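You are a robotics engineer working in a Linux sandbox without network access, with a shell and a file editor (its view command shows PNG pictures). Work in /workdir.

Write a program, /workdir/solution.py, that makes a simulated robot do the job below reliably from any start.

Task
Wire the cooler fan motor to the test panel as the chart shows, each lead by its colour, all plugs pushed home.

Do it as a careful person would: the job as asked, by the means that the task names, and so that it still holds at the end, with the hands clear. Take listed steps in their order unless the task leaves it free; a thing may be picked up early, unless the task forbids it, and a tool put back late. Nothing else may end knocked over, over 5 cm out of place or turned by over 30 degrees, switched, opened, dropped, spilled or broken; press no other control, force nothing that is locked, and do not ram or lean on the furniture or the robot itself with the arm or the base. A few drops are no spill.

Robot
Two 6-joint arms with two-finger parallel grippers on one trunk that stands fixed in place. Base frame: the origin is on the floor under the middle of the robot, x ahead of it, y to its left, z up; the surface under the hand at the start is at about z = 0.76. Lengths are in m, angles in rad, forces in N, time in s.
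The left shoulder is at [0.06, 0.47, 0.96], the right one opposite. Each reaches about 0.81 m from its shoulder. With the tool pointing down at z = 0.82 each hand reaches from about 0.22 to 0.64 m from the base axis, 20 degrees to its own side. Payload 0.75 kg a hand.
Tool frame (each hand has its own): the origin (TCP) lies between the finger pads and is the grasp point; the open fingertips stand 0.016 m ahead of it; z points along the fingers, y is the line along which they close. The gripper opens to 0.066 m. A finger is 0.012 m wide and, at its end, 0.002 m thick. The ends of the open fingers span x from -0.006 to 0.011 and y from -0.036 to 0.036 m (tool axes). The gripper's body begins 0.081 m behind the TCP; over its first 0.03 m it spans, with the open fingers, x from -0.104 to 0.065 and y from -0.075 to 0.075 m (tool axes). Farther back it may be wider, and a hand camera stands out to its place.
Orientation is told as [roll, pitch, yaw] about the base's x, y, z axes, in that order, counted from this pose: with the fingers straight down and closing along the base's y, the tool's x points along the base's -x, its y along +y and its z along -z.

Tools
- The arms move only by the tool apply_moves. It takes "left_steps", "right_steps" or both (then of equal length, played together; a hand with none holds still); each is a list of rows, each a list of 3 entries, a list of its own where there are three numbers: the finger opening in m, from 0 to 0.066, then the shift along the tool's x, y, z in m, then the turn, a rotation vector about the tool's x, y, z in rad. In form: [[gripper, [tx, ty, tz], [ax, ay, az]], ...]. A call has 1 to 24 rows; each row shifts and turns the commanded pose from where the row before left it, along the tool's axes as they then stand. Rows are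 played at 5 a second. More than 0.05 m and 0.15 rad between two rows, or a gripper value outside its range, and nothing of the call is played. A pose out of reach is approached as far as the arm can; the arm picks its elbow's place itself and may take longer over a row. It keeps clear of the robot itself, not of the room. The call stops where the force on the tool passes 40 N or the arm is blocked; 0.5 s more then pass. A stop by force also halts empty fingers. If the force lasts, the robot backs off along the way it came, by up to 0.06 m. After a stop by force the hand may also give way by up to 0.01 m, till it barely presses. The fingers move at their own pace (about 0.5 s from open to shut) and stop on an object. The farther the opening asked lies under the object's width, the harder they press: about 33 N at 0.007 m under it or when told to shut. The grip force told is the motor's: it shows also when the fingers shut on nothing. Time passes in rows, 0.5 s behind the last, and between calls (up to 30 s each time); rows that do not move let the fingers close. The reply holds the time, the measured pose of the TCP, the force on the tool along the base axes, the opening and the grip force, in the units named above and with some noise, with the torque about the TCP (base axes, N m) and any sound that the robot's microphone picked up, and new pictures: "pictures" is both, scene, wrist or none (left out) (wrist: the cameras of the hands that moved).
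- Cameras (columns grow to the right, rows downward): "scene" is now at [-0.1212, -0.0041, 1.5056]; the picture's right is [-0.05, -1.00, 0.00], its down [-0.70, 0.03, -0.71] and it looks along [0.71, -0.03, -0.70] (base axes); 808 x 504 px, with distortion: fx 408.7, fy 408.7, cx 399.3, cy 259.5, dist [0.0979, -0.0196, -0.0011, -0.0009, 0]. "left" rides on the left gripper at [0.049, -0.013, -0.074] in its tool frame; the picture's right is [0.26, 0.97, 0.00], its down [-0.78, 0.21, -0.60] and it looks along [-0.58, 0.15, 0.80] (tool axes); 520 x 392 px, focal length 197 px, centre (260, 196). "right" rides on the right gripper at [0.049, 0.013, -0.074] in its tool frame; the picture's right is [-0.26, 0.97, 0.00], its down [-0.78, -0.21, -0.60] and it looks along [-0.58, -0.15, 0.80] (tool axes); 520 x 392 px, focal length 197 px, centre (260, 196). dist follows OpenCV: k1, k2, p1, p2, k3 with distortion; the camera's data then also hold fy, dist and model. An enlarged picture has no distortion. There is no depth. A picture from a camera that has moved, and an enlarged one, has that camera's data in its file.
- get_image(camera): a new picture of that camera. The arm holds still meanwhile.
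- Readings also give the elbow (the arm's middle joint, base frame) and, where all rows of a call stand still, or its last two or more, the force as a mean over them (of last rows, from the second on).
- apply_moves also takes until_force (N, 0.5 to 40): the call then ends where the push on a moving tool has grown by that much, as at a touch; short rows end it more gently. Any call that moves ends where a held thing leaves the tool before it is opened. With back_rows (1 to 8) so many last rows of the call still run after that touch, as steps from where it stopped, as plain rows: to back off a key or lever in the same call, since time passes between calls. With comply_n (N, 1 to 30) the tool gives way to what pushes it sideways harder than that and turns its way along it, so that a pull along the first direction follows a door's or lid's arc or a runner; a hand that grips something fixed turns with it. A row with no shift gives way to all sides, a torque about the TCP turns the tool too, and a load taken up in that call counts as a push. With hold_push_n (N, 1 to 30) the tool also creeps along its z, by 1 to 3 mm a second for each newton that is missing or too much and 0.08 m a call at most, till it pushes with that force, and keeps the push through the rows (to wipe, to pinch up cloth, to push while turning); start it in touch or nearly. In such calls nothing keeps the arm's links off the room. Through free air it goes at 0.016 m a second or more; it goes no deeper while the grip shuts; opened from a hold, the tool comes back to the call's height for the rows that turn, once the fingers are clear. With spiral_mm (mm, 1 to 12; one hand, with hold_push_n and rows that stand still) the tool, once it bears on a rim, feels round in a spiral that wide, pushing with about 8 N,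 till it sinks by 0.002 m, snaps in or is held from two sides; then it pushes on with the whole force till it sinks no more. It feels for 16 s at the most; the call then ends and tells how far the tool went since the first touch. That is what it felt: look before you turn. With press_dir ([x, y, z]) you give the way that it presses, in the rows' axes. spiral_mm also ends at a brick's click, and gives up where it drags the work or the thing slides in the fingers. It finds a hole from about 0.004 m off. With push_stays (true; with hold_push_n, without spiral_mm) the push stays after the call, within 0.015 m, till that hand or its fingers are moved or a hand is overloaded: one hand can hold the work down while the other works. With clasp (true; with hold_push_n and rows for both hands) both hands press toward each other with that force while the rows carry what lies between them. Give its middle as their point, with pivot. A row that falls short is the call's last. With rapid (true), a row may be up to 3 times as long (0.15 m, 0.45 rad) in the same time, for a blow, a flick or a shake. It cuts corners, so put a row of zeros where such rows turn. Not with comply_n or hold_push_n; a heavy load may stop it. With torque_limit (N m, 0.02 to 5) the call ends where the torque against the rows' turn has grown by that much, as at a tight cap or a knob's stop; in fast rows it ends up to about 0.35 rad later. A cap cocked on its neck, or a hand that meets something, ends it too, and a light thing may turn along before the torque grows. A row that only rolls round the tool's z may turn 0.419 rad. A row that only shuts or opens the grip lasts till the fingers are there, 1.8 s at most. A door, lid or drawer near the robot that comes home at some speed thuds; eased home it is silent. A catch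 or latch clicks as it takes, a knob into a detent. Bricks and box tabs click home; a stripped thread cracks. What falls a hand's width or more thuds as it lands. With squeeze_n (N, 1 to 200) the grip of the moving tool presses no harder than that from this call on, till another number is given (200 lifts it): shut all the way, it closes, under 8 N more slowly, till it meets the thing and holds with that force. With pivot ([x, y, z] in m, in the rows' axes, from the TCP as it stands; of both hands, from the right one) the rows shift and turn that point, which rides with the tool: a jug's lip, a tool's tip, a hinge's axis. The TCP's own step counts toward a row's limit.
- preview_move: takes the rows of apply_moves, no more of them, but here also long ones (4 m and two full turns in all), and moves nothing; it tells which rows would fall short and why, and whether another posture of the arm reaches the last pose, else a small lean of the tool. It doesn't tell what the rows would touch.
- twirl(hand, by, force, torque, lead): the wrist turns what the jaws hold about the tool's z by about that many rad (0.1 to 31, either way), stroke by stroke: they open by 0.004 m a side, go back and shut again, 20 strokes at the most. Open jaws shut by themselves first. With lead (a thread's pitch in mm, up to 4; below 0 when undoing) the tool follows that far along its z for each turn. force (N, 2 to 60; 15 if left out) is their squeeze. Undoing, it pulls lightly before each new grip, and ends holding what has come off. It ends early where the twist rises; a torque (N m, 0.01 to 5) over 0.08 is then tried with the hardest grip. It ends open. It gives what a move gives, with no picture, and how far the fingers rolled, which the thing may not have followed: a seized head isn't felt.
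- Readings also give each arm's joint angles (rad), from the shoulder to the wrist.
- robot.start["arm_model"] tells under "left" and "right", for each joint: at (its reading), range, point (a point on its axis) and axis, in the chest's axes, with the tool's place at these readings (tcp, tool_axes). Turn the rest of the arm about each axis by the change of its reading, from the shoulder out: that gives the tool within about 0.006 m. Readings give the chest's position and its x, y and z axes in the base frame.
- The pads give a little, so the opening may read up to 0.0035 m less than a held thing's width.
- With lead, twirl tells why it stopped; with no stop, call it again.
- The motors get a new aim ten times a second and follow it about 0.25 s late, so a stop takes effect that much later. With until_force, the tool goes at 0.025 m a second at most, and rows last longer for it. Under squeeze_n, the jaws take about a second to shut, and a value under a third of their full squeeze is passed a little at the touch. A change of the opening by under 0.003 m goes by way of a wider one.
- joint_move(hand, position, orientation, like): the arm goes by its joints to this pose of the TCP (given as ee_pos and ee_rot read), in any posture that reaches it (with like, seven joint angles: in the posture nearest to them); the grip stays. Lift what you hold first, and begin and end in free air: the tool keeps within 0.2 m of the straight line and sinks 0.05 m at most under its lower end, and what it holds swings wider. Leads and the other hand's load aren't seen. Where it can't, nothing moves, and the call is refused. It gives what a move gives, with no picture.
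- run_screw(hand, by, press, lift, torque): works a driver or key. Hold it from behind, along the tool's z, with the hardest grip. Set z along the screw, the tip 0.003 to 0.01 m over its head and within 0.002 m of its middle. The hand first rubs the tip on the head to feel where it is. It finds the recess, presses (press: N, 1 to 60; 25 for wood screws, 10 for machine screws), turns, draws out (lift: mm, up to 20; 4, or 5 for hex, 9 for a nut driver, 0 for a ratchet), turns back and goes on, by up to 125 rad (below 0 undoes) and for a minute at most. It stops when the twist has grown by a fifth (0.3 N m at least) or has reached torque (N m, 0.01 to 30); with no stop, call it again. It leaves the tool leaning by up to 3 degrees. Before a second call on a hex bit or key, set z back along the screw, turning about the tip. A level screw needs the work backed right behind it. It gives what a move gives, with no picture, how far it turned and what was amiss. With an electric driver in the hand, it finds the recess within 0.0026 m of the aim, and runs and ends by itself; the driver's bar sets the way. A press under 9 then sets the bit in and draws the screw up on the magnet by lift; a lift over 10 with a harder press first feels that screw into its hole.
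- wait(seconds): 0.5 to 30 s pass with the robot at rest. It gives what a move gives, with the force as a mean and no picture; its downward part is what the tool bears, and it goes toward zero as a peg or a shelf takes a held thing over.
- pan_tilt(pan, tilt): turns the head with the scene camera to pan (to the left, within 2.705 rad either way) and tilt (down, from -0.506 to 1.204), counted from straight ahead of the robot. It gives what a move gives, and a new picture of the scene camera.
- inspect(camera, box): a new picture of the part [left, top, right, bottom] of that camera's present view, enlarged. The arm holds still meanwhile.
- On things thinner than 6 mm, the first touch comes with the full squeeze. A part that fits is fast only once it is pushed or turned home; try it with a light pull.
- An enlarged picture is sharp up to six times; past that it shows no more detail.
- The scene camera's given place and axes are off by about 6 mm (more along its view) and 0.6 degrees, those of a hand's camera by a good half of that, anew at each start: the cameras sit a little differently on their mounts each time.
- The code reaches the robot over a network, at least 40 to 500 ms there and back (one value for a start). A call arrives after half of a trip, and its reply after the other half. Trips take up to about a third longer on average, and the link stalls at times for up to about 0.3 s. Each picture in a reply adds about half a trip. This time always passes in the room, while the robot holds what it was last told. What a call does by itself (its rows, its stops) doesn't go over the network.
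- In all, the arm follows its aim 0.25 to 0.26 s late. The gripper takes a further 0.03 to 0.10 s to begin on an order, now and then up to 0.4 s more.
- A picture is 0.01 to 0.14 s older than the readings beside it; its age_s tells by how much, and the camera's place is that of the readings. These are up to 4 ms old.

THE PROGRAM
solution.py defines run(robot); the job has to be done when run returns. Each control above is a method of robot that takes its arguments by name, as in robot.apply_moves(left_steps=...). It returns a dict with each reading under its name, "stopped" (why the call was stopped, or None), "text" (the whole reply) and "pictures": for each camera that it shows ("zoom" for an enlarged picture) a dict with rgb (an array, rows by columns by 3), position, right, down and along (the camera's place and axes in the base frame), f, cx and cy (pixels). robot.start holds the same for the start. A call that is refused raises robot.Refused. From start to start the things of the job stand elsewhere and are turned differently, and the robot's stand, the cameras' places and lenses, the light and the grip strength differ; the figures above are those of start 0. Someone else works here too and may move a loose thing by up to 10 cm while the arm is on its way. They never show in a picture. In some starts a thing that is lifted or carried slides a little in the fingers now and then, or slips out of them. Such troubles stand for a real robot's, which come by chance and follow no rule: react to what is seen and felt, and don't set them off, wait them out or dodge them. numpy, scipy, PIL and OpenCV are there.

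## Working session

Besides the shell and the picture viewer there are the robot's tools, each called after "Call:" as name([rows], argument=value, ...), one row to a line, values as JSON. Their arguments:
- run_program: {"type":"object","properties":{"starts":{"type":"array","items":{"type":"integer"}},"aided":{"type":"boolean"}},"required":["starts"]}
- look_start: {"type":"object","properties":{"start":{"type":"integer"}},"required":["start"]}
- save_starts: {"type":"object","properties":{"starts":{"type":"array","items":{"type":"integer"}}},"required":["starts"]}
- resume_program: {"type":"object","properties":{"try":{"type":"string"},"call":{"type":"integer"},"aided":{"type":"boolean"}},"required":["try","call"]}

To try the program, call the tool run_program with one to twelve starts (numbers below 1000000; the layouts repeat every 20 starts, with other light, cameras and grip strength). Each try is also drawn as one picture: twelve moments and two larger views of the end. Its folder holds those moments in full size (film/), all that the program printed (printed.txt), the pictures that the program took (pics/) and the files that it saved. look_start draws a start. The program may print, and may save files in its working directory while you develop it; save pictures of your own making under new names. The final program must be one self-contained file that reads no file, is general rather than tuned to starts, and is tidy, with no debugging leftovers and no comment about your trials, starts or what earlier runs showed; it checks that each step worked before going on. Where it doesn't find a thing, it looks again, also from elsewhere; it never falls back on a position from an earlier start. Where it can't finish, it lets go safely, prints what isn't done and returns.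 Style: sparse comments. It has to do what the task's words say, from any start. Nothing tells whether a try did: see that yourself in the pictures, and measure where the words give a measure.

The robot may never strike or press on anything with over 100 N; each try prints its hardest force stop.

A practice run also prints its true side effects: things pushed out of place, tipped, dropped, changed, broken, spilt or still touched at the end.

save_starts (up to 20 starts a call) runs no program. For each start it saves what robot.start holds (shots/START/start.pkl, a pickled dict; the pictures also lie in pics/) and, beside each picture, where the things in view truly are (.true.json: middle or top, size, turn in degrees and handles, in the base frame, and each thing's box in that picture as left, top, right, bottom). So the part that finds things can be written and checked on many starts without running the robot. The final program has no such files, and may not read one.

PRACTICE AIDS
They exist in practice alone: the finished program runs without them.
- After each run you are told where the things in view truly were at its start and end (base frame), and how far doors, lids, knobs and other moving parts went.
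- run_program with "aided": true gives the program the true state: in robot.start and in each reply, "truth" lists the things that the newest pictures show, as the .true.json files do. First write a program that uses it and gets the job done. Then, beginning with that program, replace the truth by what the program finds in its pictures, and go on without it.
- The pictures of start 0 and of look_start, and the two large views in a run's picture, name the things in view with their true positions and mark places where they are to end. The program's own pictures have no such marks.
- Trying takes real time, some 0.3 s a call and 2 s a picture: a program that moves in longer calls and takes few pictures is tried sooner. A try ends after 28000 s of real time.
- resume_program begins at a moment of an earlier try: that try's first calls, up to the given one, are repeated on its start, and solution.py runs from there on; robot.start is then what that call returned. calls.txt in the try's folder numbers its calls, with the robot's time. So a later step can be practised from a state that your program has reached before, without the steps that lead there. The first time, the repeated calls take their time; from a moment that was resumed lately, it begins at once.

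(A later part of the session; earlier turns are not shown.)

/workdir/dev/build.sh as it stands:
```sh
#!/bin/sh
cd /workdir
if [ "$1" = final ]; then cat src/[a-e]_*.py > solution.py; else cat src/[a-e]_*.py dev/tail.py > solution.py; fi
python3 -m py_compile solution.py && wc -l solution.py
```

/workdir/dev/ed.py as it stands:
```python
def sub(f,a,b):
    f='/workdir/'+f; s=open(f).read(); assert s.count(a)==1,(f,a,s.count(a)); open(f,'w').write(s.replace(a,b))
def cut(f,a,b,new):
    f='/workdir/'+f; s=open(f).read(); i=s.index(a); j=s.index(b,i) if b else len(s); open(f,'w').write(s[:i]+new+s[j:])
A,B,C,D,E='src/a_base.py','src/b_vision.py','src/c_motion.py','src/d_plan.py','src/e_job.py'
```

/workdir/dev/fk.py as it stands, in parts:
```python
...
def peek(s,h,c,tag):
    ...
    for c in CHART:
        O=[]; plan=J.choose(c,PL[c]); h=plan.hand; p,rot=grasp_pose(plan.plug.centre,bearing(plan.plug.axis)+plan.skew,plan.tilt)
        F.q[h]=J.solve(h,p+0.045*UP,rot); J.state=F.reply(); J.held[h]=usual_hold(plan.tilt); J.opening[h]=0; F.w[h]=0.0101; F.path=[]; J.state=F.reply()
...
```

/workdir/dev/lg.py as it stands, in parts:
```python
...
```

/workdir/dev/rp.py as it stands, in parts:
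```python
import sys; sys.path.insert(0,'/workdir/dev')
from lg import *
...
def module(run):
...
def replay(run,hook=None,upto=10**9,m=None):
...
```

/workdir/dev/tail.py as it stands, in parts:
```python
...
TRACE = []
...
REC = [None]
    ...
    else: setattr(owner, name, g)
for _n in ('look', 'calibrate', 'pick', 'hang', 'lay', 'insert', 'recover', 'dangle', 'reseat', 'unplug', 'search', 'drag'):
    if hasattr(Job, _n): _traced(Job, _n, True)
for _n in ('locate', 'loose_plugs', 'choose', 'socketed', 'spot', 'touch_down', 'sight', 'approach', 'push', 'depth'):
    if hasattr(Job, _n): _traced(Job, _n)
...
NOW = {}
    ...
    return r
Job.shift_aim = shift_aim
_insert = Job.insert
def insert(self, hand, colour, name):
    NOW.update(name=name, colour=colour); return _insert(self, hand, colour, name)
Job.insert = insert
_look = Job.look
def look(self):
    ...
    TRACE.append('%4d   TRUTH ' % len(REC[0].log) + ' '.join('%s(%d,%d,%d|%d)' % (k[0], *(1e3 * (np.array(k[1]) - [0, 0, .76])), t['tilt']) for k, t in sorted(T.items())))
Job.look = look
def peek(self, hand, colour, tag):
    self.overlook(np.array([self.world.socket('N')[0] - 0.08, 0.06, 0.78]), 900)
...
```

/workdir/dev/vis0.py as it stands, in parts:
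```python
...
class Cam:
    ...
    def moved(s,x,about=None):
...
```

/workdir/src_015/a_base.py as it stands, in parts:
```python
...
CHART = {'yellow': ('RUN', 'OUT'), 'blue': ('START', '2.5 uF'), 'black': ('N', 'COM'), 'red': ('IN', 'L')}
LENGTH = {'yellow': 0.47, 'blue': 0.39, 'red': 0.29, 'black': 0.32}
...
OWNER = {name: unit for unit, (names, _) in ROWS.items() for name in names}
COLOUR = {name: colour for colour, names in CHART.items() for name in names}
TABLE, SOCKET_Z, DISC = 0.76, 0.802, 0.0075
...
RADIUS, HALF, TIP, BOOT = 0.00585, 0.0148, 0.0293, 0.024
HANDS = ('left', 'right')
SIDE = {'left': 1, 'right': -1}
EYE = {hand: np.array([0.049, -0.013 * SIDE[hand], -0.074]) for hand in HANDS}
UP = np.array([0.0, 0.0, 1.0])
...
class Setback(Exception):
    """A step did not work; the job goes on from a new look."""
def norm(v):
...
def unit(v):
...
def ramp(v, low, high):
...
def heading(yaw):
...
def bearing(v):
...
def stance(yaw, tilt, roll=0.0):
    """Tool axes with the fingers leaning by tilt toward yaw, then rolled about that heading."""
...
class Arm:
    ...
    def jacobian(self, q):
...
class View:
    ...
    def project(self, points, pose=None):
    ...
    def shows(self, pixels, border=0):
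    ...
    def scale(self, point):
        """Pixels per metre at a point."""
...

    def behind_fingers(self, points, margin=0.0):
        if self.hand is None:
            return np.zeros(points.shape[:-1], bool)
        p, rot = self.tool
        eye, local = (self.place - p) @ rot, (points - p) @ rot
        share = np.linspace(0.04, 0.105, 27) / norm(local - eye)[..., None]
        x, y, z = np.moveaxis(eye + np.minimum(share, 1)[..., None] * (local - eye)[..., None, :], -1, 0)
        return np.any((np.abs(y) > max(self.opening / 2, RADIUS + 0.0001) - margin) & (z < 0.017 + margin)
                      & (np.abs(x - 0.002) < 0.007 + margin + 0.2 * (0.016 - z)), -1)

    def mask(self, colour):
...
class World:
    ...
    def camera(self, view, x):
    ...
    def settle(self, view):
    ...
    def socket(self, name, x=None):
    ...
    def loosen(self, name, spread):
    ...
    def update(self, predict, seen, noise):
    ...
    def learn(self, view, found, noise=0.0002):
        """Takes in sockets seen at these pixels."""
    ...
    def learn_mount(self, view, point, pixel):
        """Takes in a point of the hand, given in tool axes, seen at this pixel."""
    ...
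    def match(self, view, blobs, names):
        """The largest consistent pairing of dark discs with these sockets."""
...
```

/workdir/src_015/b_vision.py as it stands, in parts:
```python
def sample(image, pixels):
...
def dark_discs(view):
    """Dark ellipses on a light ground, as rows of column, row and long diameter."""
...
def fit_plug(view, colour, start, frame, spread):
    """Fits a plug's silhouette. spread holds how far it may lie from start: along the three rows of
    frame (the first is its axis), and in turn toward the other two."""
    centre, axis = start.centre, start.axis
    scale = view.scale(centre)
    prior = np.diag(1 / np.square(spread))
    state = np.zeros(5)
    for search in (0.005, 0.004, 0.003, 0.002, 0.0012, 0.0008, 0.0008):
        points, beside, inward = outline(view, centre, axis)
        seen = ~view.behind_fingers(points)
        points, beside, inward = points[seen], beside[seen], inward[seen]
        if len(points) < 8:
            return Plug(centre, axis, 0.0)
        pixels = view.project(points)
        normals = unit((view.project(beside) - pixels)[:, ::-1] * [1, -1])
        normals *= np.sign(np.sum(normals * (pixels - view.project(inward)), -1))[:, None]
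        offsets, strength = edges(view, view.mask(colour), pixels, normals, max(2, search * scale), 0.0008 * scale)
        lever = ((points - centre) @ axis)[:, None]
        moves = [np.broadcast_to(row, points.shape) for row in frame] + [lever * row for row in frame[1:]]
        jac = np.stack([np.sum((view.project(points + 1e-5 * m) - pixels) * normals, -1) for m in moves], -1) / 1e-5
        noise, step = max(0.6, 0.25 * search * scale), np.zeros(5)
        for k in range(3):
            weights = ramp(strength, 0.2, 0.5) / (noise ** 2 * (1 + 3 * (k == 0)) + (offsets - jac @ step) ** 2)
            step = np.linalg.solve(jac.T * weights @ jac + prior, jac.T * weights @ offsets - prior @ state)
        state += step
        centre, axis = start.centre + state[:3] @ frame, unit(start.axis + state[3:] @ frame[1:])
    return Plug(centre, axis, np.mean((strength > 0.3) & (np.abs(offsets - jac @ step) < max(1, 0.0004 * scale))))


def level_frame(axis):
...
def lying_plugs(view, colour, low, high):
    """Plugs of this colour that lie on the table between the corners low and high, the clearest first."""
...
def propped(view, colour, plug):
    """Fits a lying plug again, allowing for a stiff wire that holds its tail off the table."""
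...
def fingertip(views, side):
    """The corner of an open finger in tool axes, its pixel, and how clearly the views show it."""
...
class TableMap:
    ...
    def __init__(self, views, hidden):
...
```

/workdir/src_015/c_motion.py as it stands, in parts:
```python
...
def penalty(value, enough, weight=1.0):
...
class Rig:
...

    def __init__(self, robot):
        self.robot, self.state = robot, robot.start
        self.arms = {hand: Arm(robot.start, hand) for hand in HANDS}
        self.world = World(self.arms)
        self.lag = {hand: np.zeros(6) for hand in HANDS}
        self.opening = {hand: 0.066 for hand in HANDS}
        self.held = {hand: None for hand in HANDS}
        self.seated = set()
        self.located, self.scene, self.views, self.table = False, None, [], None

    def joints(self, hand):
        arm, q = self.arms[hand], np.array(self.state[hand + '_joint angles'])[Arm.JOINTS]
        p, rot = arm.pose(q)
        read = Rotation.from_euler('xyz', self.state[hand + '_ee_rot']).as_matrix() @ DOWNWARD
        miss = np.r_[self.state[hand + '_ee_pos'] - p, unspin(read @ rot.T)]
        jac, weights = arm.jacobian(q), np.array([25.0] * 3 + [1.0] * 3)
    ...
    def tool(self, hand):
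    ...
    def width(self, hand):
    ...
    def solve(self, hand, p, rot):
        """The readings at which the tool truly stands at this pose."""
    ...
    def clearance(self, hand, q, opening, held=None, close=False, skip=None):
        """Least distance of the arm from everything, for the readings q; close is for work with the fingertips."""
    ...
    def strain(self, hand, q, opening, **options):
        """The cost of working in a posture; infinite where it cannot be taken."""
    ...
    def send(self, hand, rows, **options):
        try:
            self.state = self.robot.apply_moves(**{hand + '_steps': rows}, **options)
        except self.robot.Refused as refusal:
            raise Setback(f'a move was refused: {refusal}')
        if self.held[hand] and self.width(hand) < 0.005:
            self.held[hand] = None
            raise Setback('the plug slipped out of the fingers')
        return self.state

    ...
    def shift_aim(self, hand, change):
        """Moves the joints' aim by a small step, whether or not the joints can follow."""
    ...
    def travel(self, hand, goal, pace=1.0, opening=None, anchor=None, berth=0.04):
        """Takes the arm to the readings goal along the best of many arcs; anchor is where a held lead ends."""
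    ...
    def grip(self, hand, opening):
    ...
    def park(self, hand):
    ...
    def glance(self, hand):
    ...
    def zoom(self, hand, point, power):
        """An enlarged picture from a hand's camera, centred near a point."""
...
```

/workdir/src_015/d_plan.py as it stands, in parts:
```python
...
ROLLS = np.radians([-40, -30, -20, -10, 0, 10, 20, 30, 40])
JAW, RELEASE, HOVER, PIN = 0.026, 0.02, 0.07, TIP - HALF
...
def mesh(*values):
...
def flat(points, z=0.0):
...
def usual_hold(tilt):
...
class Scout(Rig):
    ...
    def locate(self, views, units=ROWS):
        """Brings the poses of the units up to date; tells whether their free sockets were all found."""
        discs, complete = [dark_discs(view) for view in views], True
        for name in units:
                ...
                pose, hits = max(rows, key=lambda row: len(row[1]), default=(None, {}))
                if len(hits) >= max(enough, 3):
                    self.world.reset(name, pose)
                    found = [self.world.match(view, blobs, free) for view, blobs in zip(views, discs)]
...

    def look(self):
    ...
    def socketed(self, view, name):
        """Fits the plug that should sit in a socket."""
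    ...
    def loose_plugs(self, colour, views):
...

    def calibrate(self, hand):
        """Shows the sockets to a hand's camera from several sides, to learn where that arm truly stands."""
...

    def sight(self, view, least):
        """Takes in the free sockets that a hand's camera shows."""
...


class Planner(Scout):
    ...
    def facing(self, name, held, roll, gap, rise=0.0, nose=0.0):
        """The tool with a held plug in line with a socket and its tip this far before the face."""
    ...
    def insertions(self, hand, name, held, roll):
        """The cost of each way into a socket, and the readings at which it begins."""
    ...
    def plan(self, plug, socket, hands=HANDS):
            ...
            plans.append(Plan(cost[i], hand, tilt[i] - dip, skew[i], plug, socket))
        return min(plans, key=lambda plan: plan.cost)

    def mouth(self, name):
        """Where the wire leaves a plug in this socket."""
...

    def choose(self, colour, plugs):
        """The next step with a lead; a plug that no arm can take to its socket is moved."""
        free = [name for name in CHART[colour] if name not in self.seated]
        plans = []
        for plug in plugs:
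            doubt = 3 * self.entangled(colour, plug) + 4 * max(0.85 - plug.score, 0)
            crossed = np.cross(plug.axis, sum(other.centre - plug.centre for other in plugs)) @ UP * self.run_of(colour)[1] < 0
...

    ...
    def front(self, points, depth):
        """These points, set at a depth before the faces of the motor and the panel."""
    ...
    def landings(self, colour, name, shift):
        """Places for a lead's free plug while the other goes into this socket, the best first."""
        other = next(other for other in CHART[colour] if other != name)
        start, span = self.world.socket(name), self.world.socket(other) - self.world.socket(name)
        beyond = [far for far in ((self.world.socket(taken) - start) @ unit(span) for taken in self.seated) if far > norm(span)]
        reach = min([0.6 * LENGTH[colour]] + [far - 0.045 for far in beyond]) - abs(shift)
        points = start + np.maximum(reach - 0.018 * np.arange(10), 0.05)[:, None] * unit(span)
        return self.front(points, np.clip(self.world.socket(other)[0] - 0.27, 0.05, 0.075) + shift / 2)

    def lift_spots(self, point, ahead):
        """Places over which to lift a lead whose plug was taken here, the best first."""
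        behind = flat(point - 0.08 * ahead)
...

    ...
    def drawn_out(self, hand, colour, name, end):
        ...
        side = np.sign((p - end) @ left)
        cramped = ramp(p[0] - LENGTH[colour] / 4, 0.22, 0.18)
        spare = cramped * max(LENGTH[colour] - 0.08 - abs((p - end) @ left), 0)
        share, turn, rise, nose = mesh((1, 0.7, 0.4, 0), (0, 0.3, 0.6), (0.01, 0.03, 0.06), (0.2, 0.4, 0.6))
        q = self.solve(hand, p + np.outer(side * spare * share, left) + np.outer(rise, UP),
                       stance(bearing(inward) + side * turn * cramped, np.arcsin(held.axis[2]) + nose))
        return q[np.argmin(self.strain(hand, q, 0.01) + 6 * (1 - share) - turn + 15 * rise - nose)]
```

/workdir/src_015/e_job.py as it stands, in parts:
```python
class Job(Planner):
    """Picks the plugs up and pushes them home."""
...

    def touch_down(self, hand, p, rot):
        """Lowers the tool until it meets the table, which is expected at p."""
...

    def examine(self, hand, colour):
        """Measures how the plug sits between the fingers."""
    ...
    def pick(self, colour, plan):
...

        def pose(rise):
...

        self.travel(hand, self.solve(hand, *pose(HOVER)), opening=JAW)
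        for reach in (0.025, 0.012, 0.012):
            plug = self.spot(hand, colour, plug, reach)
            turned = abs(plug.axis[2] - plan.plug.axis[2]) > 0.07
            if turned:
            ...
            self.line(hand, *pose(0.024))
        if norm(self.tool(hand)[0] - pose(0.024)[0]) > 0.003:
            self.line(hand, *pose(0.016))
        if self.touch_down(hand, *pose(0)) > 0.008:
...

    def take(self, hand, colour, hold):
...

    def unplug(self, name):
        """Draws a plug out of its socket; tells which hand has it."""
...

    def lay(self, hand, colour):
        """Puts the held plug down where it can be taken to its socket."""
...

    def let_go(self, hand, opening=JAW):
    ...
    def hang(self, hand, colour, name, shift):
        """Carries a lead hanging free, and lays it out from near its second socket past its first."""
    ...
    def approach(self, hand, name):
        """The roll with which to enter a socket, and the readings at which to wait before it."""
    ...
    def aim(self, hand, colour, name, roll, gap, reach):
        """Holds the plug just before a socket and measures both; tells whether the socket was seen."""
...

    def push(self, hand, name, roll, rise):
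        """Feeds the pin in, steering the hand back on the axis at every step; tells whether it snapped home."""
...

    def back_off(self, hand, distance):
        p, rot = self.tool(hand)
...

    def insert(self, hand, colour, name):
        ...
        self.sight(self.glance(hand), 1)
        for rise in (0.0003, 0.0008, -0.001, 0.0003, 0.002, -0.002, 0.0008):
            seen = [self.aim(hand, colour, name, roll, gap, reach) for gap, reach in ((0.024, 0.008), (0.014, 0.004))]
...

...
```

```bash
cd /workdir; cat /tmp/o1; cat > /tmp/e.py <<'E'
from ed import *
sub(C,"""        self.seated = set()
""","""        self.seated, self.heard = set(), []
""")
sub(C,"""        if self.held[hand] and self.width(hand) < 0.005:""","""        self.heard += [sound for sound in ('snap', 'pop') if sound in str(self.state.get('heard'))]
        if self.held[hand] and self.width(hand) < 0.005:""")

sub(D,"""                if len(hits) >= max(enough, 3):
""","""                if len(hits) >= max(enough, 2) and not (self.located and norm(pose[:2] - self.world.frame(name)[0][:2]) > 0.13):
""")
cut(D,"    def calibrate(self, hand):","    def sight(",'''    def visit(self, hand, points, yaw, dip, far, cost):
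        """Takes a picture from the best of these ways for a hand's camera to look at a point, if any will do."""
        rot = stance(yaw, np.pi / 2 - dip - 0.2 + 0 * yaw)
        eye = points - far[:, None] * (np.cos(dip) * heading(yaw) - np.sin(dip) * UP)
        q = self.solve(hand, eye - rot @ EYE[hand], rot)
        cost = (cost + self.strain(hand, q, 0.066) + penalty(self.clearance(hand, q, 0.066), 0.05, 8)
                + 0.3 * norm(q - self.joints(hand)))
        if not np.isfinite(cost.min()):
            return []
        self.travel(hand, q[cost.argmin()], opening=0.066)
        return [self.glance(hand)]

    def calibrate(self, hand):
        """Shows the sockets to a hand's camera from several sides, to learn where that arm truly stands."""
        views = []
        for swing, dip, far in ((55, 38, 0.34), (25, 58, 0.27), (0, 48, 0.23)):
            origin, inward, left = self.world.frame('panel')
            more, turn, aside = mesh((0, 0.03, 0.06), np.radians([0, 10, 20]), (0.06, 0.1, 0.14))
            yaw = bearing(inward) - SIDE[hand] * (np.radians(swing) + turn)
            for view in self.visit(hand, origin + np.outer(SIDE[hand] * aside, left), yaw, np.radians(dip), far + more,
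                                   5 * more + turn + 3 * np.abs(aside - 0.08)):
                views.append(view)
                self.sight(view, 3)
        for side in (1, -1) if views else ():
            corner, pixel, clarity = fingertip([self.world.settle(view) for view in views], side)
            if clarity > 0.25:
                self.world.learn_mount(views[-1], corner, pixel)
        self.park(hand)

    def search(self, colour):
        """Looks for a lead's loose plugs with the hands' cameras."""
        plugs = []
        for hand in HANDS:
            for x, y in ((0.26, 0.06), (0.28, 0.3), (0.5, 0.3)):
                yaw, far = mesh(np.radians([0, -30, -60, -90]) * SIDE[hand], (0.26, 0.3, 0.34))
                views = self.visit(hand, np.array([x, SIDE[hand] * y, TABLE]), yaw, 1.2, far, 10 * far)
                plugs = self.loose_plugs(colour, views)
                if plugs:
                    break
            self.park(hand)
            if plugs:
                break
        return plugs

    def snared(self, colour, plug, views):
        """Whether another lead runs over a lying plug or where the fingers must go."""
        s, t, h = mesh(np.arange(-0.036, 0.026, 0.002), np.arange(-0.014, 0.015, 0.002), np.arange(0.002, 0.045, 0.002))
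        needed = (s > -0.011 - 0.5 * h) & ((s < 0.01) | (np.abs(t) < 0.005) & (h > 0.008))
        points = flat(plug.centre, TABLE) + np.stack([s, t, h], -1)[needed] @ level_frame(unit(flat(plug.axis)))
        for other in set(CHART) - {colour, 'black'}:
            votes, vetoed = 0, False
            for view in views:
                pixels, blur = view.project(points), int(0.003 * view.scale(plug.centre)) | 1
                shown = view.shows(pixels) & ~view.behind_fingers(points, 0.002)
                there = sample(cv2.dilate(view.mask(other), np.ones((blur, blur))), pixels) > 0.5
                votes, vetoed = votes + (shown & there) * (2 if view.hand else 1), vetoed | shown & ~there
            if np.sum((votes > 2) & ~vetoed) > 12:
                return True
        return False

''')
cut(D,"        other = next(other for other in CHART[colour] if other != name)","    def lift_spots",'''        other = next(other for other in CHART[colour] if other != name)
        start, way = self.world.socket(name), unit(self.world.socket(other) - self.world.socket(name))
        reach = np.arange(0.6 * LENGTH[colour], 0.05, -0.015)
        legs = np.array([(self.world.socket(taken) - start) @ way for taken in self.seated | {name}])
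        cost = penalty(np.abs(reach[:, None] - 0.03 - legs), 0.08).sum(1) - 0.5 * reach
        points = start + (reach[np.argsort(cost)[:8], None] - abs(shift) / 2) * way
        return self.front(points, np.clip(self.world.socket(other)[0] - 0.27, 0.05, 0.075) + shift / 2)

''')
sub(D,"""        cramped = ramp(p[0] - LENGTH[colour] / 4, 0.22, 0.18)
        spare = cramped * max(""","""        spare = max(""")
sub(D,"side * turn * cramped","side * turn")

cut(E,"    def __init__(self, robot):","    def touch_down(",'''    def __init__(self, robot):
        super().__init__(robot)
        self.hangs, self.steps, self.misses = (dict.fromkeys(CHART, 0) for _ in range(3))
        self.colour, self.shunned, self.tucked = None, [], set()

    def spot(self, hand, colour, plug, reach):
        """Finds a lying plug again with the hand's camera."""
        view = self.zoom(hand, plug.centre, 1.6)
        found = [other for other in lying_plugs(view, colour, plug.centre - reach, plug.centre + reach)
                 if other.score > 0.55 and other.axis @ unit(flat(plug.axis)) > 0.85]
        if not found:
            raise Setback(f'the {colour} plug is not where it was seen')
        return view, propped(view, colour, min(found, key=lambda other: norm(other.centre - plug.centre) - 0.04 * other.score))

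''')
sub(E,"""        for reach in (0.025, 0.012, 0.012):
            plug = self.spot(hand, colour, plug, reach)
""","""        views = list(self.views)
        for reach in (0.025, 0.012, 0.012):
            view, plug = self.spot(hand, colour, plug, reach)
            views.append(view)
""")
sub(E,"""        if norm(self.tool(hand)[0] - pose(0.024)[0]) > 0.003:
""","""        if self.misses[colour] < 3 and self.snared(colour, plug, views):
            self.shunned.append(plug.centre)
            raise Setback(f'another lead lies across the {colour} plug')
        if norm(self.tool(hand)[0] - pose(0.024)[0]) > 0.003:
""")
cut(E,"    def unplug(self, name):","    def lay(",'''    def unplug(self, name, latched=True):
        """Draws a plug out of its socket; tells which hand has it."""
        colour, hold = COLOUR[name], usual_hold(0.45)
        ways = {hand: self.insertions(hand, name, hold, ROLLS) for hand in HANDS}
        hand = min(HANDS, key=lambda hand: ways[hand][0].min())
        cost, q = ways[hand]
        if not np.isfinite(cost.min()):
            raise Setback(f'no hand can get at the plug in {name}')
        roll, inward = ROLLS[cost.argmin()], self.world.frame(name)[1]
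        self.travel(hand, q[cost.argmin()], opening=RELEASE + 0.004)
        for rise in (0.03, 0.016):
            self.line(hand, *self.facing(name, hold, roll, -PIN, rise))
            view = self.zoom(hand, self.world.socket(name) - HALF * inward, 1.6)
            plug = self.socketed(view, name)
            if plug.score > 0.5:
                self.world.loosen(OWNER[name], [0.001, 0.001, 0.005])
                self.world.learn(view, {name: view.project(plug.centre + HALF * inward)}, 0.0006)
        self.line(hand, *self.facing(name, hold, roll, -PIN), pace=0.3)
        self.take(hand, colour, hold)
        popped = self.pull(hand, name)
        self.world.loosen(OWNER[name], [0.004, 0.002, 0.03])
        if latched and not popped:
            self.let_go(hand, RELEASE)
            raise Setback(f'the plug did not come out of {name}')
        self.seated.discard(name)
        self.tucked.discard(colour)
        self.back_off(hand, 0.035)
        self.heard.clear()
        self.examine(hand, colour)
        return hand

''')
cut(E,"    def push(self","    def back_off(",'''    def nudge(self, hand, name, ahead, astray, load):
        """Steps along a socket's axis and back toward it, adding load to the push; gives the push then read."""
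        frame, jac = level_frame(self.world.frame(name)[1]), self.arms[hand].jacobian(self.joints(hand))
        step = np.r_[np.r_[ahead, -0.8 * astray] @ frame, 0, 0, 0]
        reply = self.shift_aim(hand, np.linalg.solve(jac, step) + load * frame[0] @ jac[:3] / self.STIFFNESS)
        return np.inf if reply['stopped'] else -frame[0] @ reply[hand + '_force']

    def relax(self, hand, slack):
        self.shift_aim(hand, np.clip(slack, -self.FRICTION, self.FRICTION) - self.lag[hand])

    def regrip(self, hand, name):
        """Lets a half-entered plug line itself up with its socket."""
        held = self.held[hand]
        self.grip(hand, 0.015)
        axis = unit(self.world.frame(name)[1] @ self.tool(hand)[1] * [1, 0, 1])
        self.take(hand, COLOUR[name], held._replace(axis=axis))

    def push(self, hand, name, roll, rise):
        """Feeds the pin in, steering the hand back on the axis at every step; tells whether it snapped home."""
        self.line(hand, *self.facing(name, self.held[hand], roll, 0.007, rise), pace=0.3)
        slack, mark = self.lag[hand], len(self.heard)
        idle = -self.world.frame(name)[1] @ self.state[hand + '_force']
        tip, origin, free, stuck, eased = self.tip(hand, name), np.zeros(3), 1.0, 0, False
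        for _ in range(45):
            inside = tip[0] > 0.003
            astray = tip[1:] - np.clip(tip[1:], -0.0015, 0.0015) if inside else tip[1:] - [0, rise]
            load = (1 - free) * (2.5 if inside else 1.5 if stuck < 3 else 0)
            force = self.nudge(hand, name, 0.0005 + 0.002 * free, astray, load)
            before, tip = tip, self.tip(hand, name) - origin
            if tip[0] < -0.002:
                idle = min(force, 20)
            else:
                free = ramp(tip[0] - before[0], 0.0003, 0.002)
                stuck += free < 0.5
            if 'snap' in self.heard[mark:] or tip[0] < 0.003 and (stuck > 5 or force - idle > 10):
                break
            if not eased and tip[0] > 0.006 and (force - idle > 13.5 or tip[0] > PIN):
                self.relax(hand, slack)
                self.regrip(hand, name)
                tip, eased, free = np.array([min(tip[0], 0.009), 0, 0]), True, 0.0
                origin = self.tip(hand, name) - tip
            elif force - idle > 24 or tip[0] > PIN + 0.004 or norm(tip[1:]) > 0.005:
                break
        self.relax(hand, slack)
        return self.heard[mark:][-1:] == ['snap']

    def pull(self, hand, name):
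        """Draws the held plug back a little in the same way; tells whether it popped free."""
        self.relax(hand, np.zeros(6))
        origin, mark, tip, free = self.tip(hand, name), len(self.heard), np.zeros(3), 0.0
        for _ in range(16):
            force = self.nudge(hand, name, -0.0005 - 0.001 * free, tip[1:] - np.clip(tip[1:], -0.001, 0.001), 2.5 * (free - 1))
            before, tip = tip, self.tip(hand, name) - origin
            free = ramp(before[0] - tip[0], 0.0003, 0.002)
            if 'pop' in self.heard[mark:] or abs(force) > 28 or tip[0] < -0.011:
                break
        self.relax(hand, self.lag[hand])
        return 'pop' in self.heard[mark:]

''')
cut(E,"        for rise in (0.0003, 0.0008, -0.001",None,'''        for rise in (0.0003, 0.0008, -0.001, 0.002, -0.002, 0.0003):
            seen = [self.aim(hand, colour, name, roll, gap, reach) for gap, reach in ((0.024, 0.008), (0.014, 0.004))]
            if not any(seen):
                self.world.loosen(OWNER[name], [0.02, 0.02, 0.05])
                raise Setback(f'{name} is not where it was seen')
            home = self.push(hand, name, roll, rise)
            self.world.loosen(OWNER[name], [0.001, 0.001, 0.01])
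            if home:
                self.seated.add(name)
                self.let_go(hand, RELEASE)
                return
            self.back_off(hand, 0.03)
            self.world.loosen(OWNER[name], [0.002, 0.002, 0.02])
        raise Setback(f'the {colour} plug did not go into {name}')

    def tuck(self, name):
        """Bends the wire behind a plug down to the table."""
        _, inward, left = self.world.frame(name)
        aside = np.arange(-0.02, 0.021, 0.001)
        line = self.mouth(name) - 0.04 * inward - 0.004 * UP + np.outer(aside, left)
        seen = np.max([sample(view.mask(COLOUR[name]), view.project(line)) * view.shows(view.project(line))
                       for view in self.views], 0)
        point = line[np.argmax(np.convolve(seen, [1, 2, 3, 2, 1], 'same') - 150 * np.abs(aside))]
        yaw, roll = mesh(np.radians([-90, -70, 70, 90]), np.radians([-15, 0, 15]))
        rot = stance(yaw, 0 * yaw, roll)
        p = flat(point, TABLE + 0.004) - rot @ [0.0025, 0, 0.016]
        ways = []
        for hand in HANDS:
            low, high = self.solve(hand, p, rot), self.solve(hand, p + HOVER * UP, rot)
            cost = (self.strain(hand, low, 0, close=True, skip=name) + self.strain(hand, high, 0, skip=name)
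                    + 3 * np.cos(yaw) + np.abs(roll) + 0.5 * norm(high - self.joints(hand)))
            ways.append((cost.min(), hand, cost.argmin(), high))
        cost, hand, i, high = min(ways)
        if np.isfinite(cost):
            self.park(HANDS[hand == 'left'])
            self.travel(hand, high[i], opening=0.0, berth=0.02)
            self.line(hand, p[i] + 0.052 * UP, rot[i])
            self.peek(hand, COLOUR[name], 'above')
            self.line(hand, p[i], rot[i], pace=0.3)
            self.peek(hand, COLOUR[name], 'down')
            self.line(hand, p[i] + HOVER * UP, rot[i])

    def overhangs(self, colour):
        """Whether a lead's loop is long enough to lean on the robot's platform."""
        depth = (LENGTH[colour] - (np.pi / 2 - 1) * norm(self.run_of(colour))) / 2
        return np.mean([self.mouth(name)[0] for name in CHART[colour]]) - depth < 0.185

    def audit(self):
        """Strikes off plugs that have left their sockets; after a stray pop, gives the one that stands out most."""
        gone = {name for view in self.views for name in self.world.match(view, dark_discs(view), sorted(self.seated))
                if self.socketed(view, name).score < 0.5}
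        self.seated -= gone
        if gone or 'pop' not in self.heard or not self.seated:
            self.heard.clear()
            return None

        def depth(name):
            plug = max((self.socketed(view, name) for view in self.views), key=lambda plug: plug.score)
            return (plug.centre - self.world.socket(name)) @ plug.axis if plug.score > 0.4 else 0
        return min(self.seated, key=depth)

    def advance(self, colour):
        """Does the next thing that this lead needs."""
        plugs = self.loose_plugs(colour, self.views) or self.search(colour)
        open_plugs = [plug for plug in plugs
                      if self.misses[colour] > 2 or all(norm(plug.centre - point) > 0.012 for point in self.shunned)]
        plan = self.choose(colour, plugs, open_plugs)
        taken = [name for name in CHART[colour] if name in self.seated]
        if taken and (plan is None or self.misses[colour] % 4 == 2):
            hand, name, stays = self.unplug(taken[0]), taken[0], False
        elif plan is None:
            raise Setback(f'no hand can get at a loose {colour} plug')
        else:
            self.pick(colour, plan)
            hand, name = plan.hand, plan.socket
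            if name is None:
                return self.lay(hand, colour)
            way = unit(self.run_of(colour)) * (1 if name == CHART[colour][0] else -1)
            offsets = [plug.centre - self.mouth(name) for plug in plugs if plug is not plan.plug]
            stays = taken or any(offset @ way > 0.06 and norm(offset) < 0.9 * LENGTH[colour] for offset in offsets)
        if not stays:
            self.approach(hand, name)
            self.hang(hand, colour, name, (0, 0.03, -0.02)[self.hangs[colour] % 3])
            self.hangs[colour] += 1
        self.insert(hand, colour, name)

    def recover(self):
        """Puts down what a hand still holds, and lifts the hands off the table."""
        for hand in HANDS:
            try:
                if self.held[hand]:
                    self.lay(hand, self.colour)
                elif self.tool(hand)[0][2] < 0.83:
                    self.let_go(hand)
            except Setback as trouble:
                print(trouble)
                self.grip(hand, JAW)

    def step(self):
        """Does the next part of the job that the last look calls for; tells whether there was one."""
        shaky = self.audit()
        todo = [colour for colour, names in CHART.items() if not self.seated.issuperset(names) and self.steps[colour] < 12]
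        loops = [colour for colour, names in CHART.items()
                 if self.seated.issuperset(names) and colour not in self.tucked and self.overhangs(colour)]
        if shaky:
            self.colour = COLOUR[shaky]
            self.insert(self.unplug(shaky, latched=False), self.colour, shaky)
        elif todo:
            self.colour = colour = min(todo, key=lambda colour: self.steps[colour] // 7)
            self.steps[colour] += 1
            try:
                self.advance(colour)
            except Setback:
                self.misses[colour] += 1
                raise
            self.misses[colour], self.shunned = 0, []
        else:
            for colour in loops:
                self.tucked.add(colour)
                for name in CHART[colour]:
                    self.tuck(name)
        return bool(shaky or todo or loops)

    def work(self):
        untried = list(HANDS)
        for _ in range(50):
            try:
                self.look()
                if untried:
                    while untried:
                        self.calibrate(untried.pop(0))
                elif not self.step():
                    return
            except Setback as trouble:
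                print(trouble)
                self.recover()


def run(robot):
    job = Job(robot)
    job.work()
    for colour, names in CHART.items():
        for name in names:
            if name not in job.seated:
                print(f'Not done: the {colour} lead is not plugged into {name}.')
''')
sub(D,'''    def choose(self, colour, plugs):
        """The next step with a lead; a plug that no arm can take to its socket is moved."""''','''    def choose(self, colour, plugs, candidates):
        """The next step with a lead, if any; a plug that no arm can take to its socket is moved."""''')
sub(D,"""        for plug in plugs:
            doubt""","""        for plug in candidates:
            doubt""")
sub(D,"""        return min(plans, key=lambda plan: plan.cost)

    def run_of""","""        return min((plan for plan in plans if np.isfinite(plan.cost)), key=lambda plan: plan.cost, default=None)

    def run_of""")
E
PYTHONPATH=dev python3 /tmp/e.py; sed -i 's/J.choose(c,PL\[c\])/J.choose(c,PL[c],PL[c])/' dev/fk.py; dev/build.sh
```

```text
base 90 mean -0.9 med|e| 1.1 >2.5: 31 >4: 12 | 0 -3 -4 | 0 | -1 -0 -2 | 1 5 3 | 1 1 1 | 1 -3 -3 | -0 -1 -0 | -0 | -0 -0 -1 -3 -3 -1 -1 | -4 | 1 4 2 1 1 | -2 -1 -1 | -5 | -1 -1 -3 | -1 -0 -0 | -6 | -1 2 2 | -0 -0 -1 | 1 -1 -1 | -6 -5 -5 | 1 1 0 | 1 0 0 | -5 -3 -3 -3 -3 -2 -3 -3 -3 -3 -4 -3 -3 -4 -5 | -1 -0 0 | 2 | 1 0 10 | -1 -2 -0 | -0 -0 -1
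w0.1 90 mean -0.8 med|e| 1.2 >2.5: 17 >4: 4 | 0 -2 -2 | 0 | -1 -1 -2 | 1 5 -1 | -3 -2 -2 | 1 -2 -2 | -0 -1 -1 | -0 | -0 -1 -1 -2 -1 -2 -1 | -2 | 1 0 1 0 0 | -1 -1 -1 | -5 | -0 -2 -3 | -0 0 -0 | -2 | -0 1 1 | -1 -1 -1 | 1 -1 -1 | -1 -1 -0 | 1 1 0 | 0 0 0 | -4 -3 -3 -3 -3 -2 -2 -2 -3 -3 -3 -3 -3 -3 -4 | -1 -0 1 | 2 | 1 0 10 | -1 -1 -0 | 1 1 0
w0 90 mean -0.5 med|e| 1.2 >2.5: 8 >4: 3 | 0 -2 -3 | 0 | -1 -1 -2 | 1 5 0 | 1 -0 -0 | 1 -2 -2 | -0 -1 -1 | 0 | 0 -1 -1 -2 -2 -3 -2 | -2 | 1 0 1 0 0 | -2 -1 -2 | -5 | -0 -2 -3 | -0 0 -0 | -2 | -0 1 1 | -1 -1 -2 | 1 -0 -1 | 0 0 0 | 1 1 0 | 0 0 1 | -4 -2 -2 -2 -2 -1 -1 -1 -2 -1 -2 -1 -2 -2 -3 | -1 -0 1 | 2 | 2 1 11 | -1 -1 -0 | 1 1 0
all 90 mean 1.2 med|e| 1.1 >2.5: 14 >4: 9 | 0 -1 -2 | 0 | -1 -1 -2 | 5 3 1 | 1 -1 -2 | -5 -3 -4 | -1 -1 -0 | 0 | -0 -1 -2 -2 -1 -2 -2 | -2 | 20 26 30 29 29 | -2 -1 -1 | -6 | -0 -2 -3 | -1 -0 -1 | -0 | -1 1 1 | -2 -2 1 | 1 -0 -1 | 0 0 0 | -0 -0 -1 | 0 -0 0 | 2 2 2 2 1 3 -1 -1 -2 -1 -1 -1 -1 -2 -2 | -1 -0 1 | 2 | 1 0 12 | -1 -1 0 | 1 0 -1
1713 solution.py
```

```bash
cd /workdir; cat > /tmp/e.py <<'E'
from ed import *
sub(A,"def behind_fingers(self, points, margin=0.0):","def behind_fingers(self, points, margin=0.0, flare=0.2):")
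sub(A,"0.2 * (0.016 - z)","flare * (0.016 - z)")
sub(B,"seen = ~view.behind_fingers(points)","seen = ~view.behind_fingers(points, flare=0 if colour in ('grey', 'dark') else 0.2)")
sub(E,"""        if gone or 'pop' not in self.heard or not self.seated:
            self.heard.clear()
            return None
""","""        popped, self.heard = 'pop' in self.heard, []
        if gone or not popped or not self.seated:
            return None
""")
sub('dev/tail.py',"'search', 'drag')","'search', 'drag', 'tuck', 'regrip')")
sub('dev/tail.py',"'push', 'depth')","'push', 'depth', 'snared', 'pull', 'audit')")
sub('dev/tail.py',"def _dummy():" if 0 else "Job.shift_aim = shift_aim\n","""Job.shift_aim = shift_aim
_unplug = Job.unplug
def unplug(self, name, **k):
    NOW.update(name=name, colour=COLOUR[name]); return _unplug(self, name, **k)
Job.unplug = unplug
""")
sub('dev/tail.py',"Job.look = look\n","""    T = {t['name']: t for n, k, r in REC[0].log[-3:] for t in r.get('truth', []) if 'test lead' in t['name']}
    if len(self.seated) == 8:
        for t in T.values(): TRACE.append('%4d   LEAD %s %s' % (len(REC[0].log), t['name'][:3], ' '.join('(%d,%d,%d)' % tuple(1e3 * (np.array(c) - [0, 0, .76])) for c in sorted(t['corners']))))
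Job.look = look
""")
E
PYTHONPATH=dev python3 /tmp/e.py; dev/build.sh
cat > dev/sn.py <<'E'
import sys; sys.path.insert(0,'/workdir/dev')
from rp import *
import numpy as np
N={}; s=''.join(open('/workdir/src/'+f).read() for f in ('a_base.py','b_vision.py','c_motion.py','d_plan.py'))
s=s.replace("if np.sum((votes > 2) & ~vetoed) > 12:\n                return True","COUNT.append(int(np.sum((votes > 2) & ~vetoed)))"); exec(s,N)
run=sys.argv[1]; m=module(run); V=[]; out=[]; last={}
def hook(m,job,i,n,k,r): last.update(i=i)
_z=m.Job.zoom
def zoom(s,*a): last['v']=v=_z(s,*a); return v
m.Job.zoom=zoom
_s=m.Job.spot
def spot(s,hand,colour,plug,reach):
    res=_s(s,hand,colour,plug,reach)
    if reach>0.02: V[:]=list(s.views)
    V.append(last['v'])
    if reach<0.02:
        N['COUNT']=[]; N['Scout'].snared(s,colour,res,V); out.append('%s%d:%d'%(colour[:3],last['i'],max(N['COUNT'])))
    return res
m.Job.spot=spot
replay(run,hook,m=m); print(run,' '.join(out))
E
for s in 015_start26 015_start36 015_start21 015_start29 015_start33 015_start22 ; do echo $s; done | timeout 550 xargs -P2 -n1 python3 dev/sn.py 2>&1 | grep ^01
```

```text
1720 solution.py
015_start26 yel27:0 yel73:0 yel90:0 blu126:0 blu171:314 bla208:0 bla224:0 bla270:535
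015_start36 yel27:0 yel75:0 blu113:0 blu160:0 bla197:0 bla378:0 bla413:442 bla515:32 red555:0 red595:0
015_start21 yel27:0 yel29:0 yel76:0 yel78:0 blu114:0 blu163:0 bla199:0 red334:0 red372:0
015_start29 yel27:0 yel64:0 blu101:0 blu148:0 bla184:0 bla231:0 red271:0 red309:0
015_start33 yel27:0 yel29:0 yel91:0 blu129:0 blu175:120 bla212:0 bla258:0 red295:0 red332:0
015_start22 yel27:0 yel90:0 blu127:0 blu173:0 bla210:0 bla212:0 bla261:0 red296:0 red334:0
```

```bash
cd /workdir; python3 dev/lg.py 4 400 015_start26 169 171 268 270 015_start33 173 175 015_start36 411 413 513 515
```

```text
(no output)
```

View /workdir/pics/a.png

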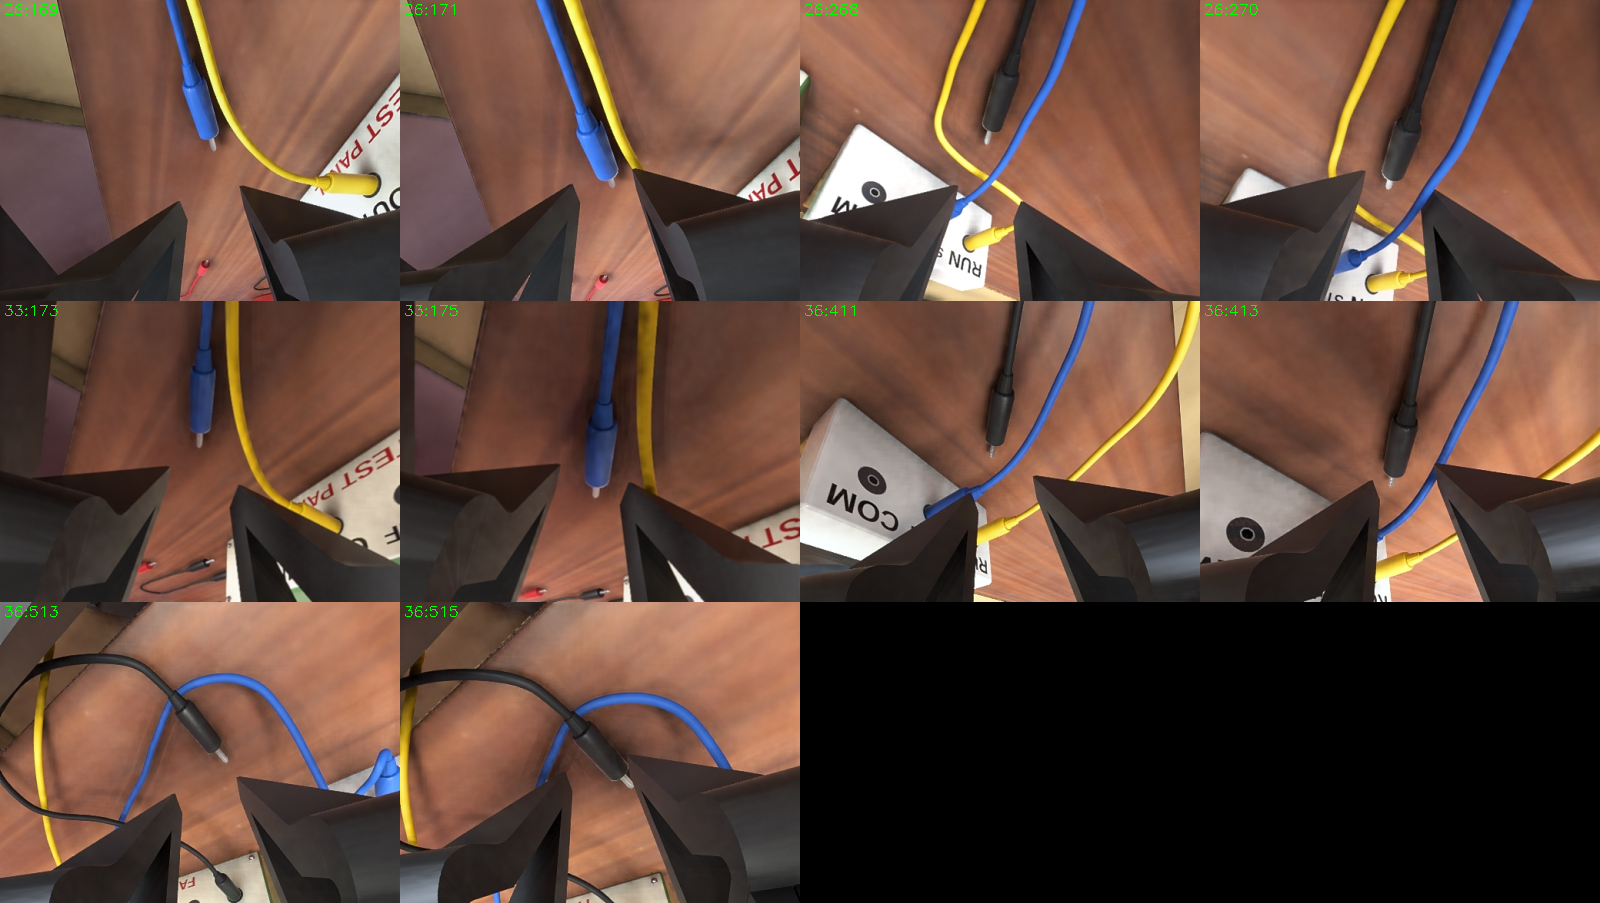

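```bash
cd /workdir; for s in 22 33 29 36 21; do echo == $s; grep -E "> hang|PEEK (touch|laid)|> pick" runs/015_start$s/trace.txt | sed 's/Plan([^P]*Plug(/ /; s/  */ /g' | cut -c1-100 | awk '/> hang/{h=1;print;next} h&&/PEEK/{printf "%s %s %s | ",$3,$5,$10;next} h&&/pick/{print $4,$5,$6,$7,$8,$9;h=0}'; done
```

```text
== 22
 31 > hang (left, yellow, RUN, 0)
touch (279,-39,511) (277,-32,25|19|137) | laid (246,346,96) (280,-5,6|90|-147) | (yellow, [275. 7.4 765.8],[ 0.75 -0.66
 131 > hang (left, blue, START, 0)
touch (295,-76,424) (282,-54,25|20|155) | laid (252,230,100) (285,-37,6|90|-143) | (blue, [282. -30.9 765.8],[ 0.78 -0.63
 216 > hang (right, black, N, 0)
touch (299,118,349) (282,100,24|21|15) | laid (269,-86,103) (276,84,6|90|-43) | (black, [273.6 87.1 765.8],[0.96 0.27 0.
== 33
 34 > hang (left, yellow, RUN, 0)
touch (288,-38,514) (276,-38,25|12|144) | laid (265,351,98) (274,-15,6|90|-160) | (yellow, [276.3 -12.6 765.8],[ 0.37 -0.93
 133 > hang (left, blue, START, 0)
touch (303,-42,424) (260,-60,26|8|147) | laid (275,261,99) (249,-72,8|77|-138) | (blue, [248.1 -63.6 765.8],[ 0.52 -0.86
 216 > hang (right, black, N, 0)
touch (295,151,354) (273,142,25|17|27) | laid (287,-14,104) (266,135,6|90|-41) | (black, [269.7 141. 765.8],[ 0.88 0.47
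== 29
 105 > hang (left, blue, START, 0)
touch (284,-120,434) (286,-118,26|11|142) | laid (293,194,100) (276,-101,6|90|-165) | (blue, [267.7 -93.1 765.8],[ 0.28 -0.96
 188 > hang (right, black, N, 0)
touch (307,87,344) (283,62,24|21|24) | laid (257,-156,102) (276,45,7|85|-91) | (black, [259.9 45.5 765.8],[0.84 0.54 0.
== 36
 31 > hang (left, yellow, RUN, 0)
touch (278,-45,515) (256,-27,26|8|128) | laid (296,343,97) (242,-7,6|90|-174) | (yellow, [242.3 -6.9 765.8],[ 0.16 -0.99
 117 > hang (left, blue, START, 0)
touch (288,-114,426) (279,-70,25|16|133) | laid (288,193,101) (280,-45,6|90|-127) | (blue, [273.7 -48.4 765.8],[ 0.83 -0.56
 201 > hang (right, black, N, 0)
touch (310,50,348) (269,34,25|15|24) | laid (277,-160,102) (263,15,6|90|-36) | (black, [293.3 -45.3 765.8],[ 1. -0.08
 464 > hang (right, black, N, 0.0300)
touch (286,-9,362) (262,-7,22|35|46) | laid (311,-44,98) (249,-5,7|84|-75) | (black, [244.8 -3.4 765.8],[ 1. 0.09
== 21
 33 > hang (left, yellow, RUN, 0)
touch (263,-43,513) (259,-42,26|11|141) | laid (241,344,96) (256,-19,6|90|-159) | (yellow, [265.9 -0.7 765.8],[ 0.96 -0.28
 118 > hang (left, blue, START, 0)
touch (311,-121,430) (309,-116,26|10|141) | laid (252,184,98) (303,-97,6|90|-148) | (blue, [293.8 -89.4 765.8],[ 0.82 -0.58
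 204 > hang (right, black, N, 0)
touch (324,4,339) (288,0,23|27|1) | laid (331,-58,103) (303,85,6|90|-14) |  265 > hang (right, black, N, 0.0300)
touch (288,-26,363) (278,-22,26|7|1) | laid (329,-57,99) (259,100,6|90|-24) |  312 > hang (right, black, N, -0.0200)
(red, [ 279.5 -350.3 765.8],[-0.24 0.97
```

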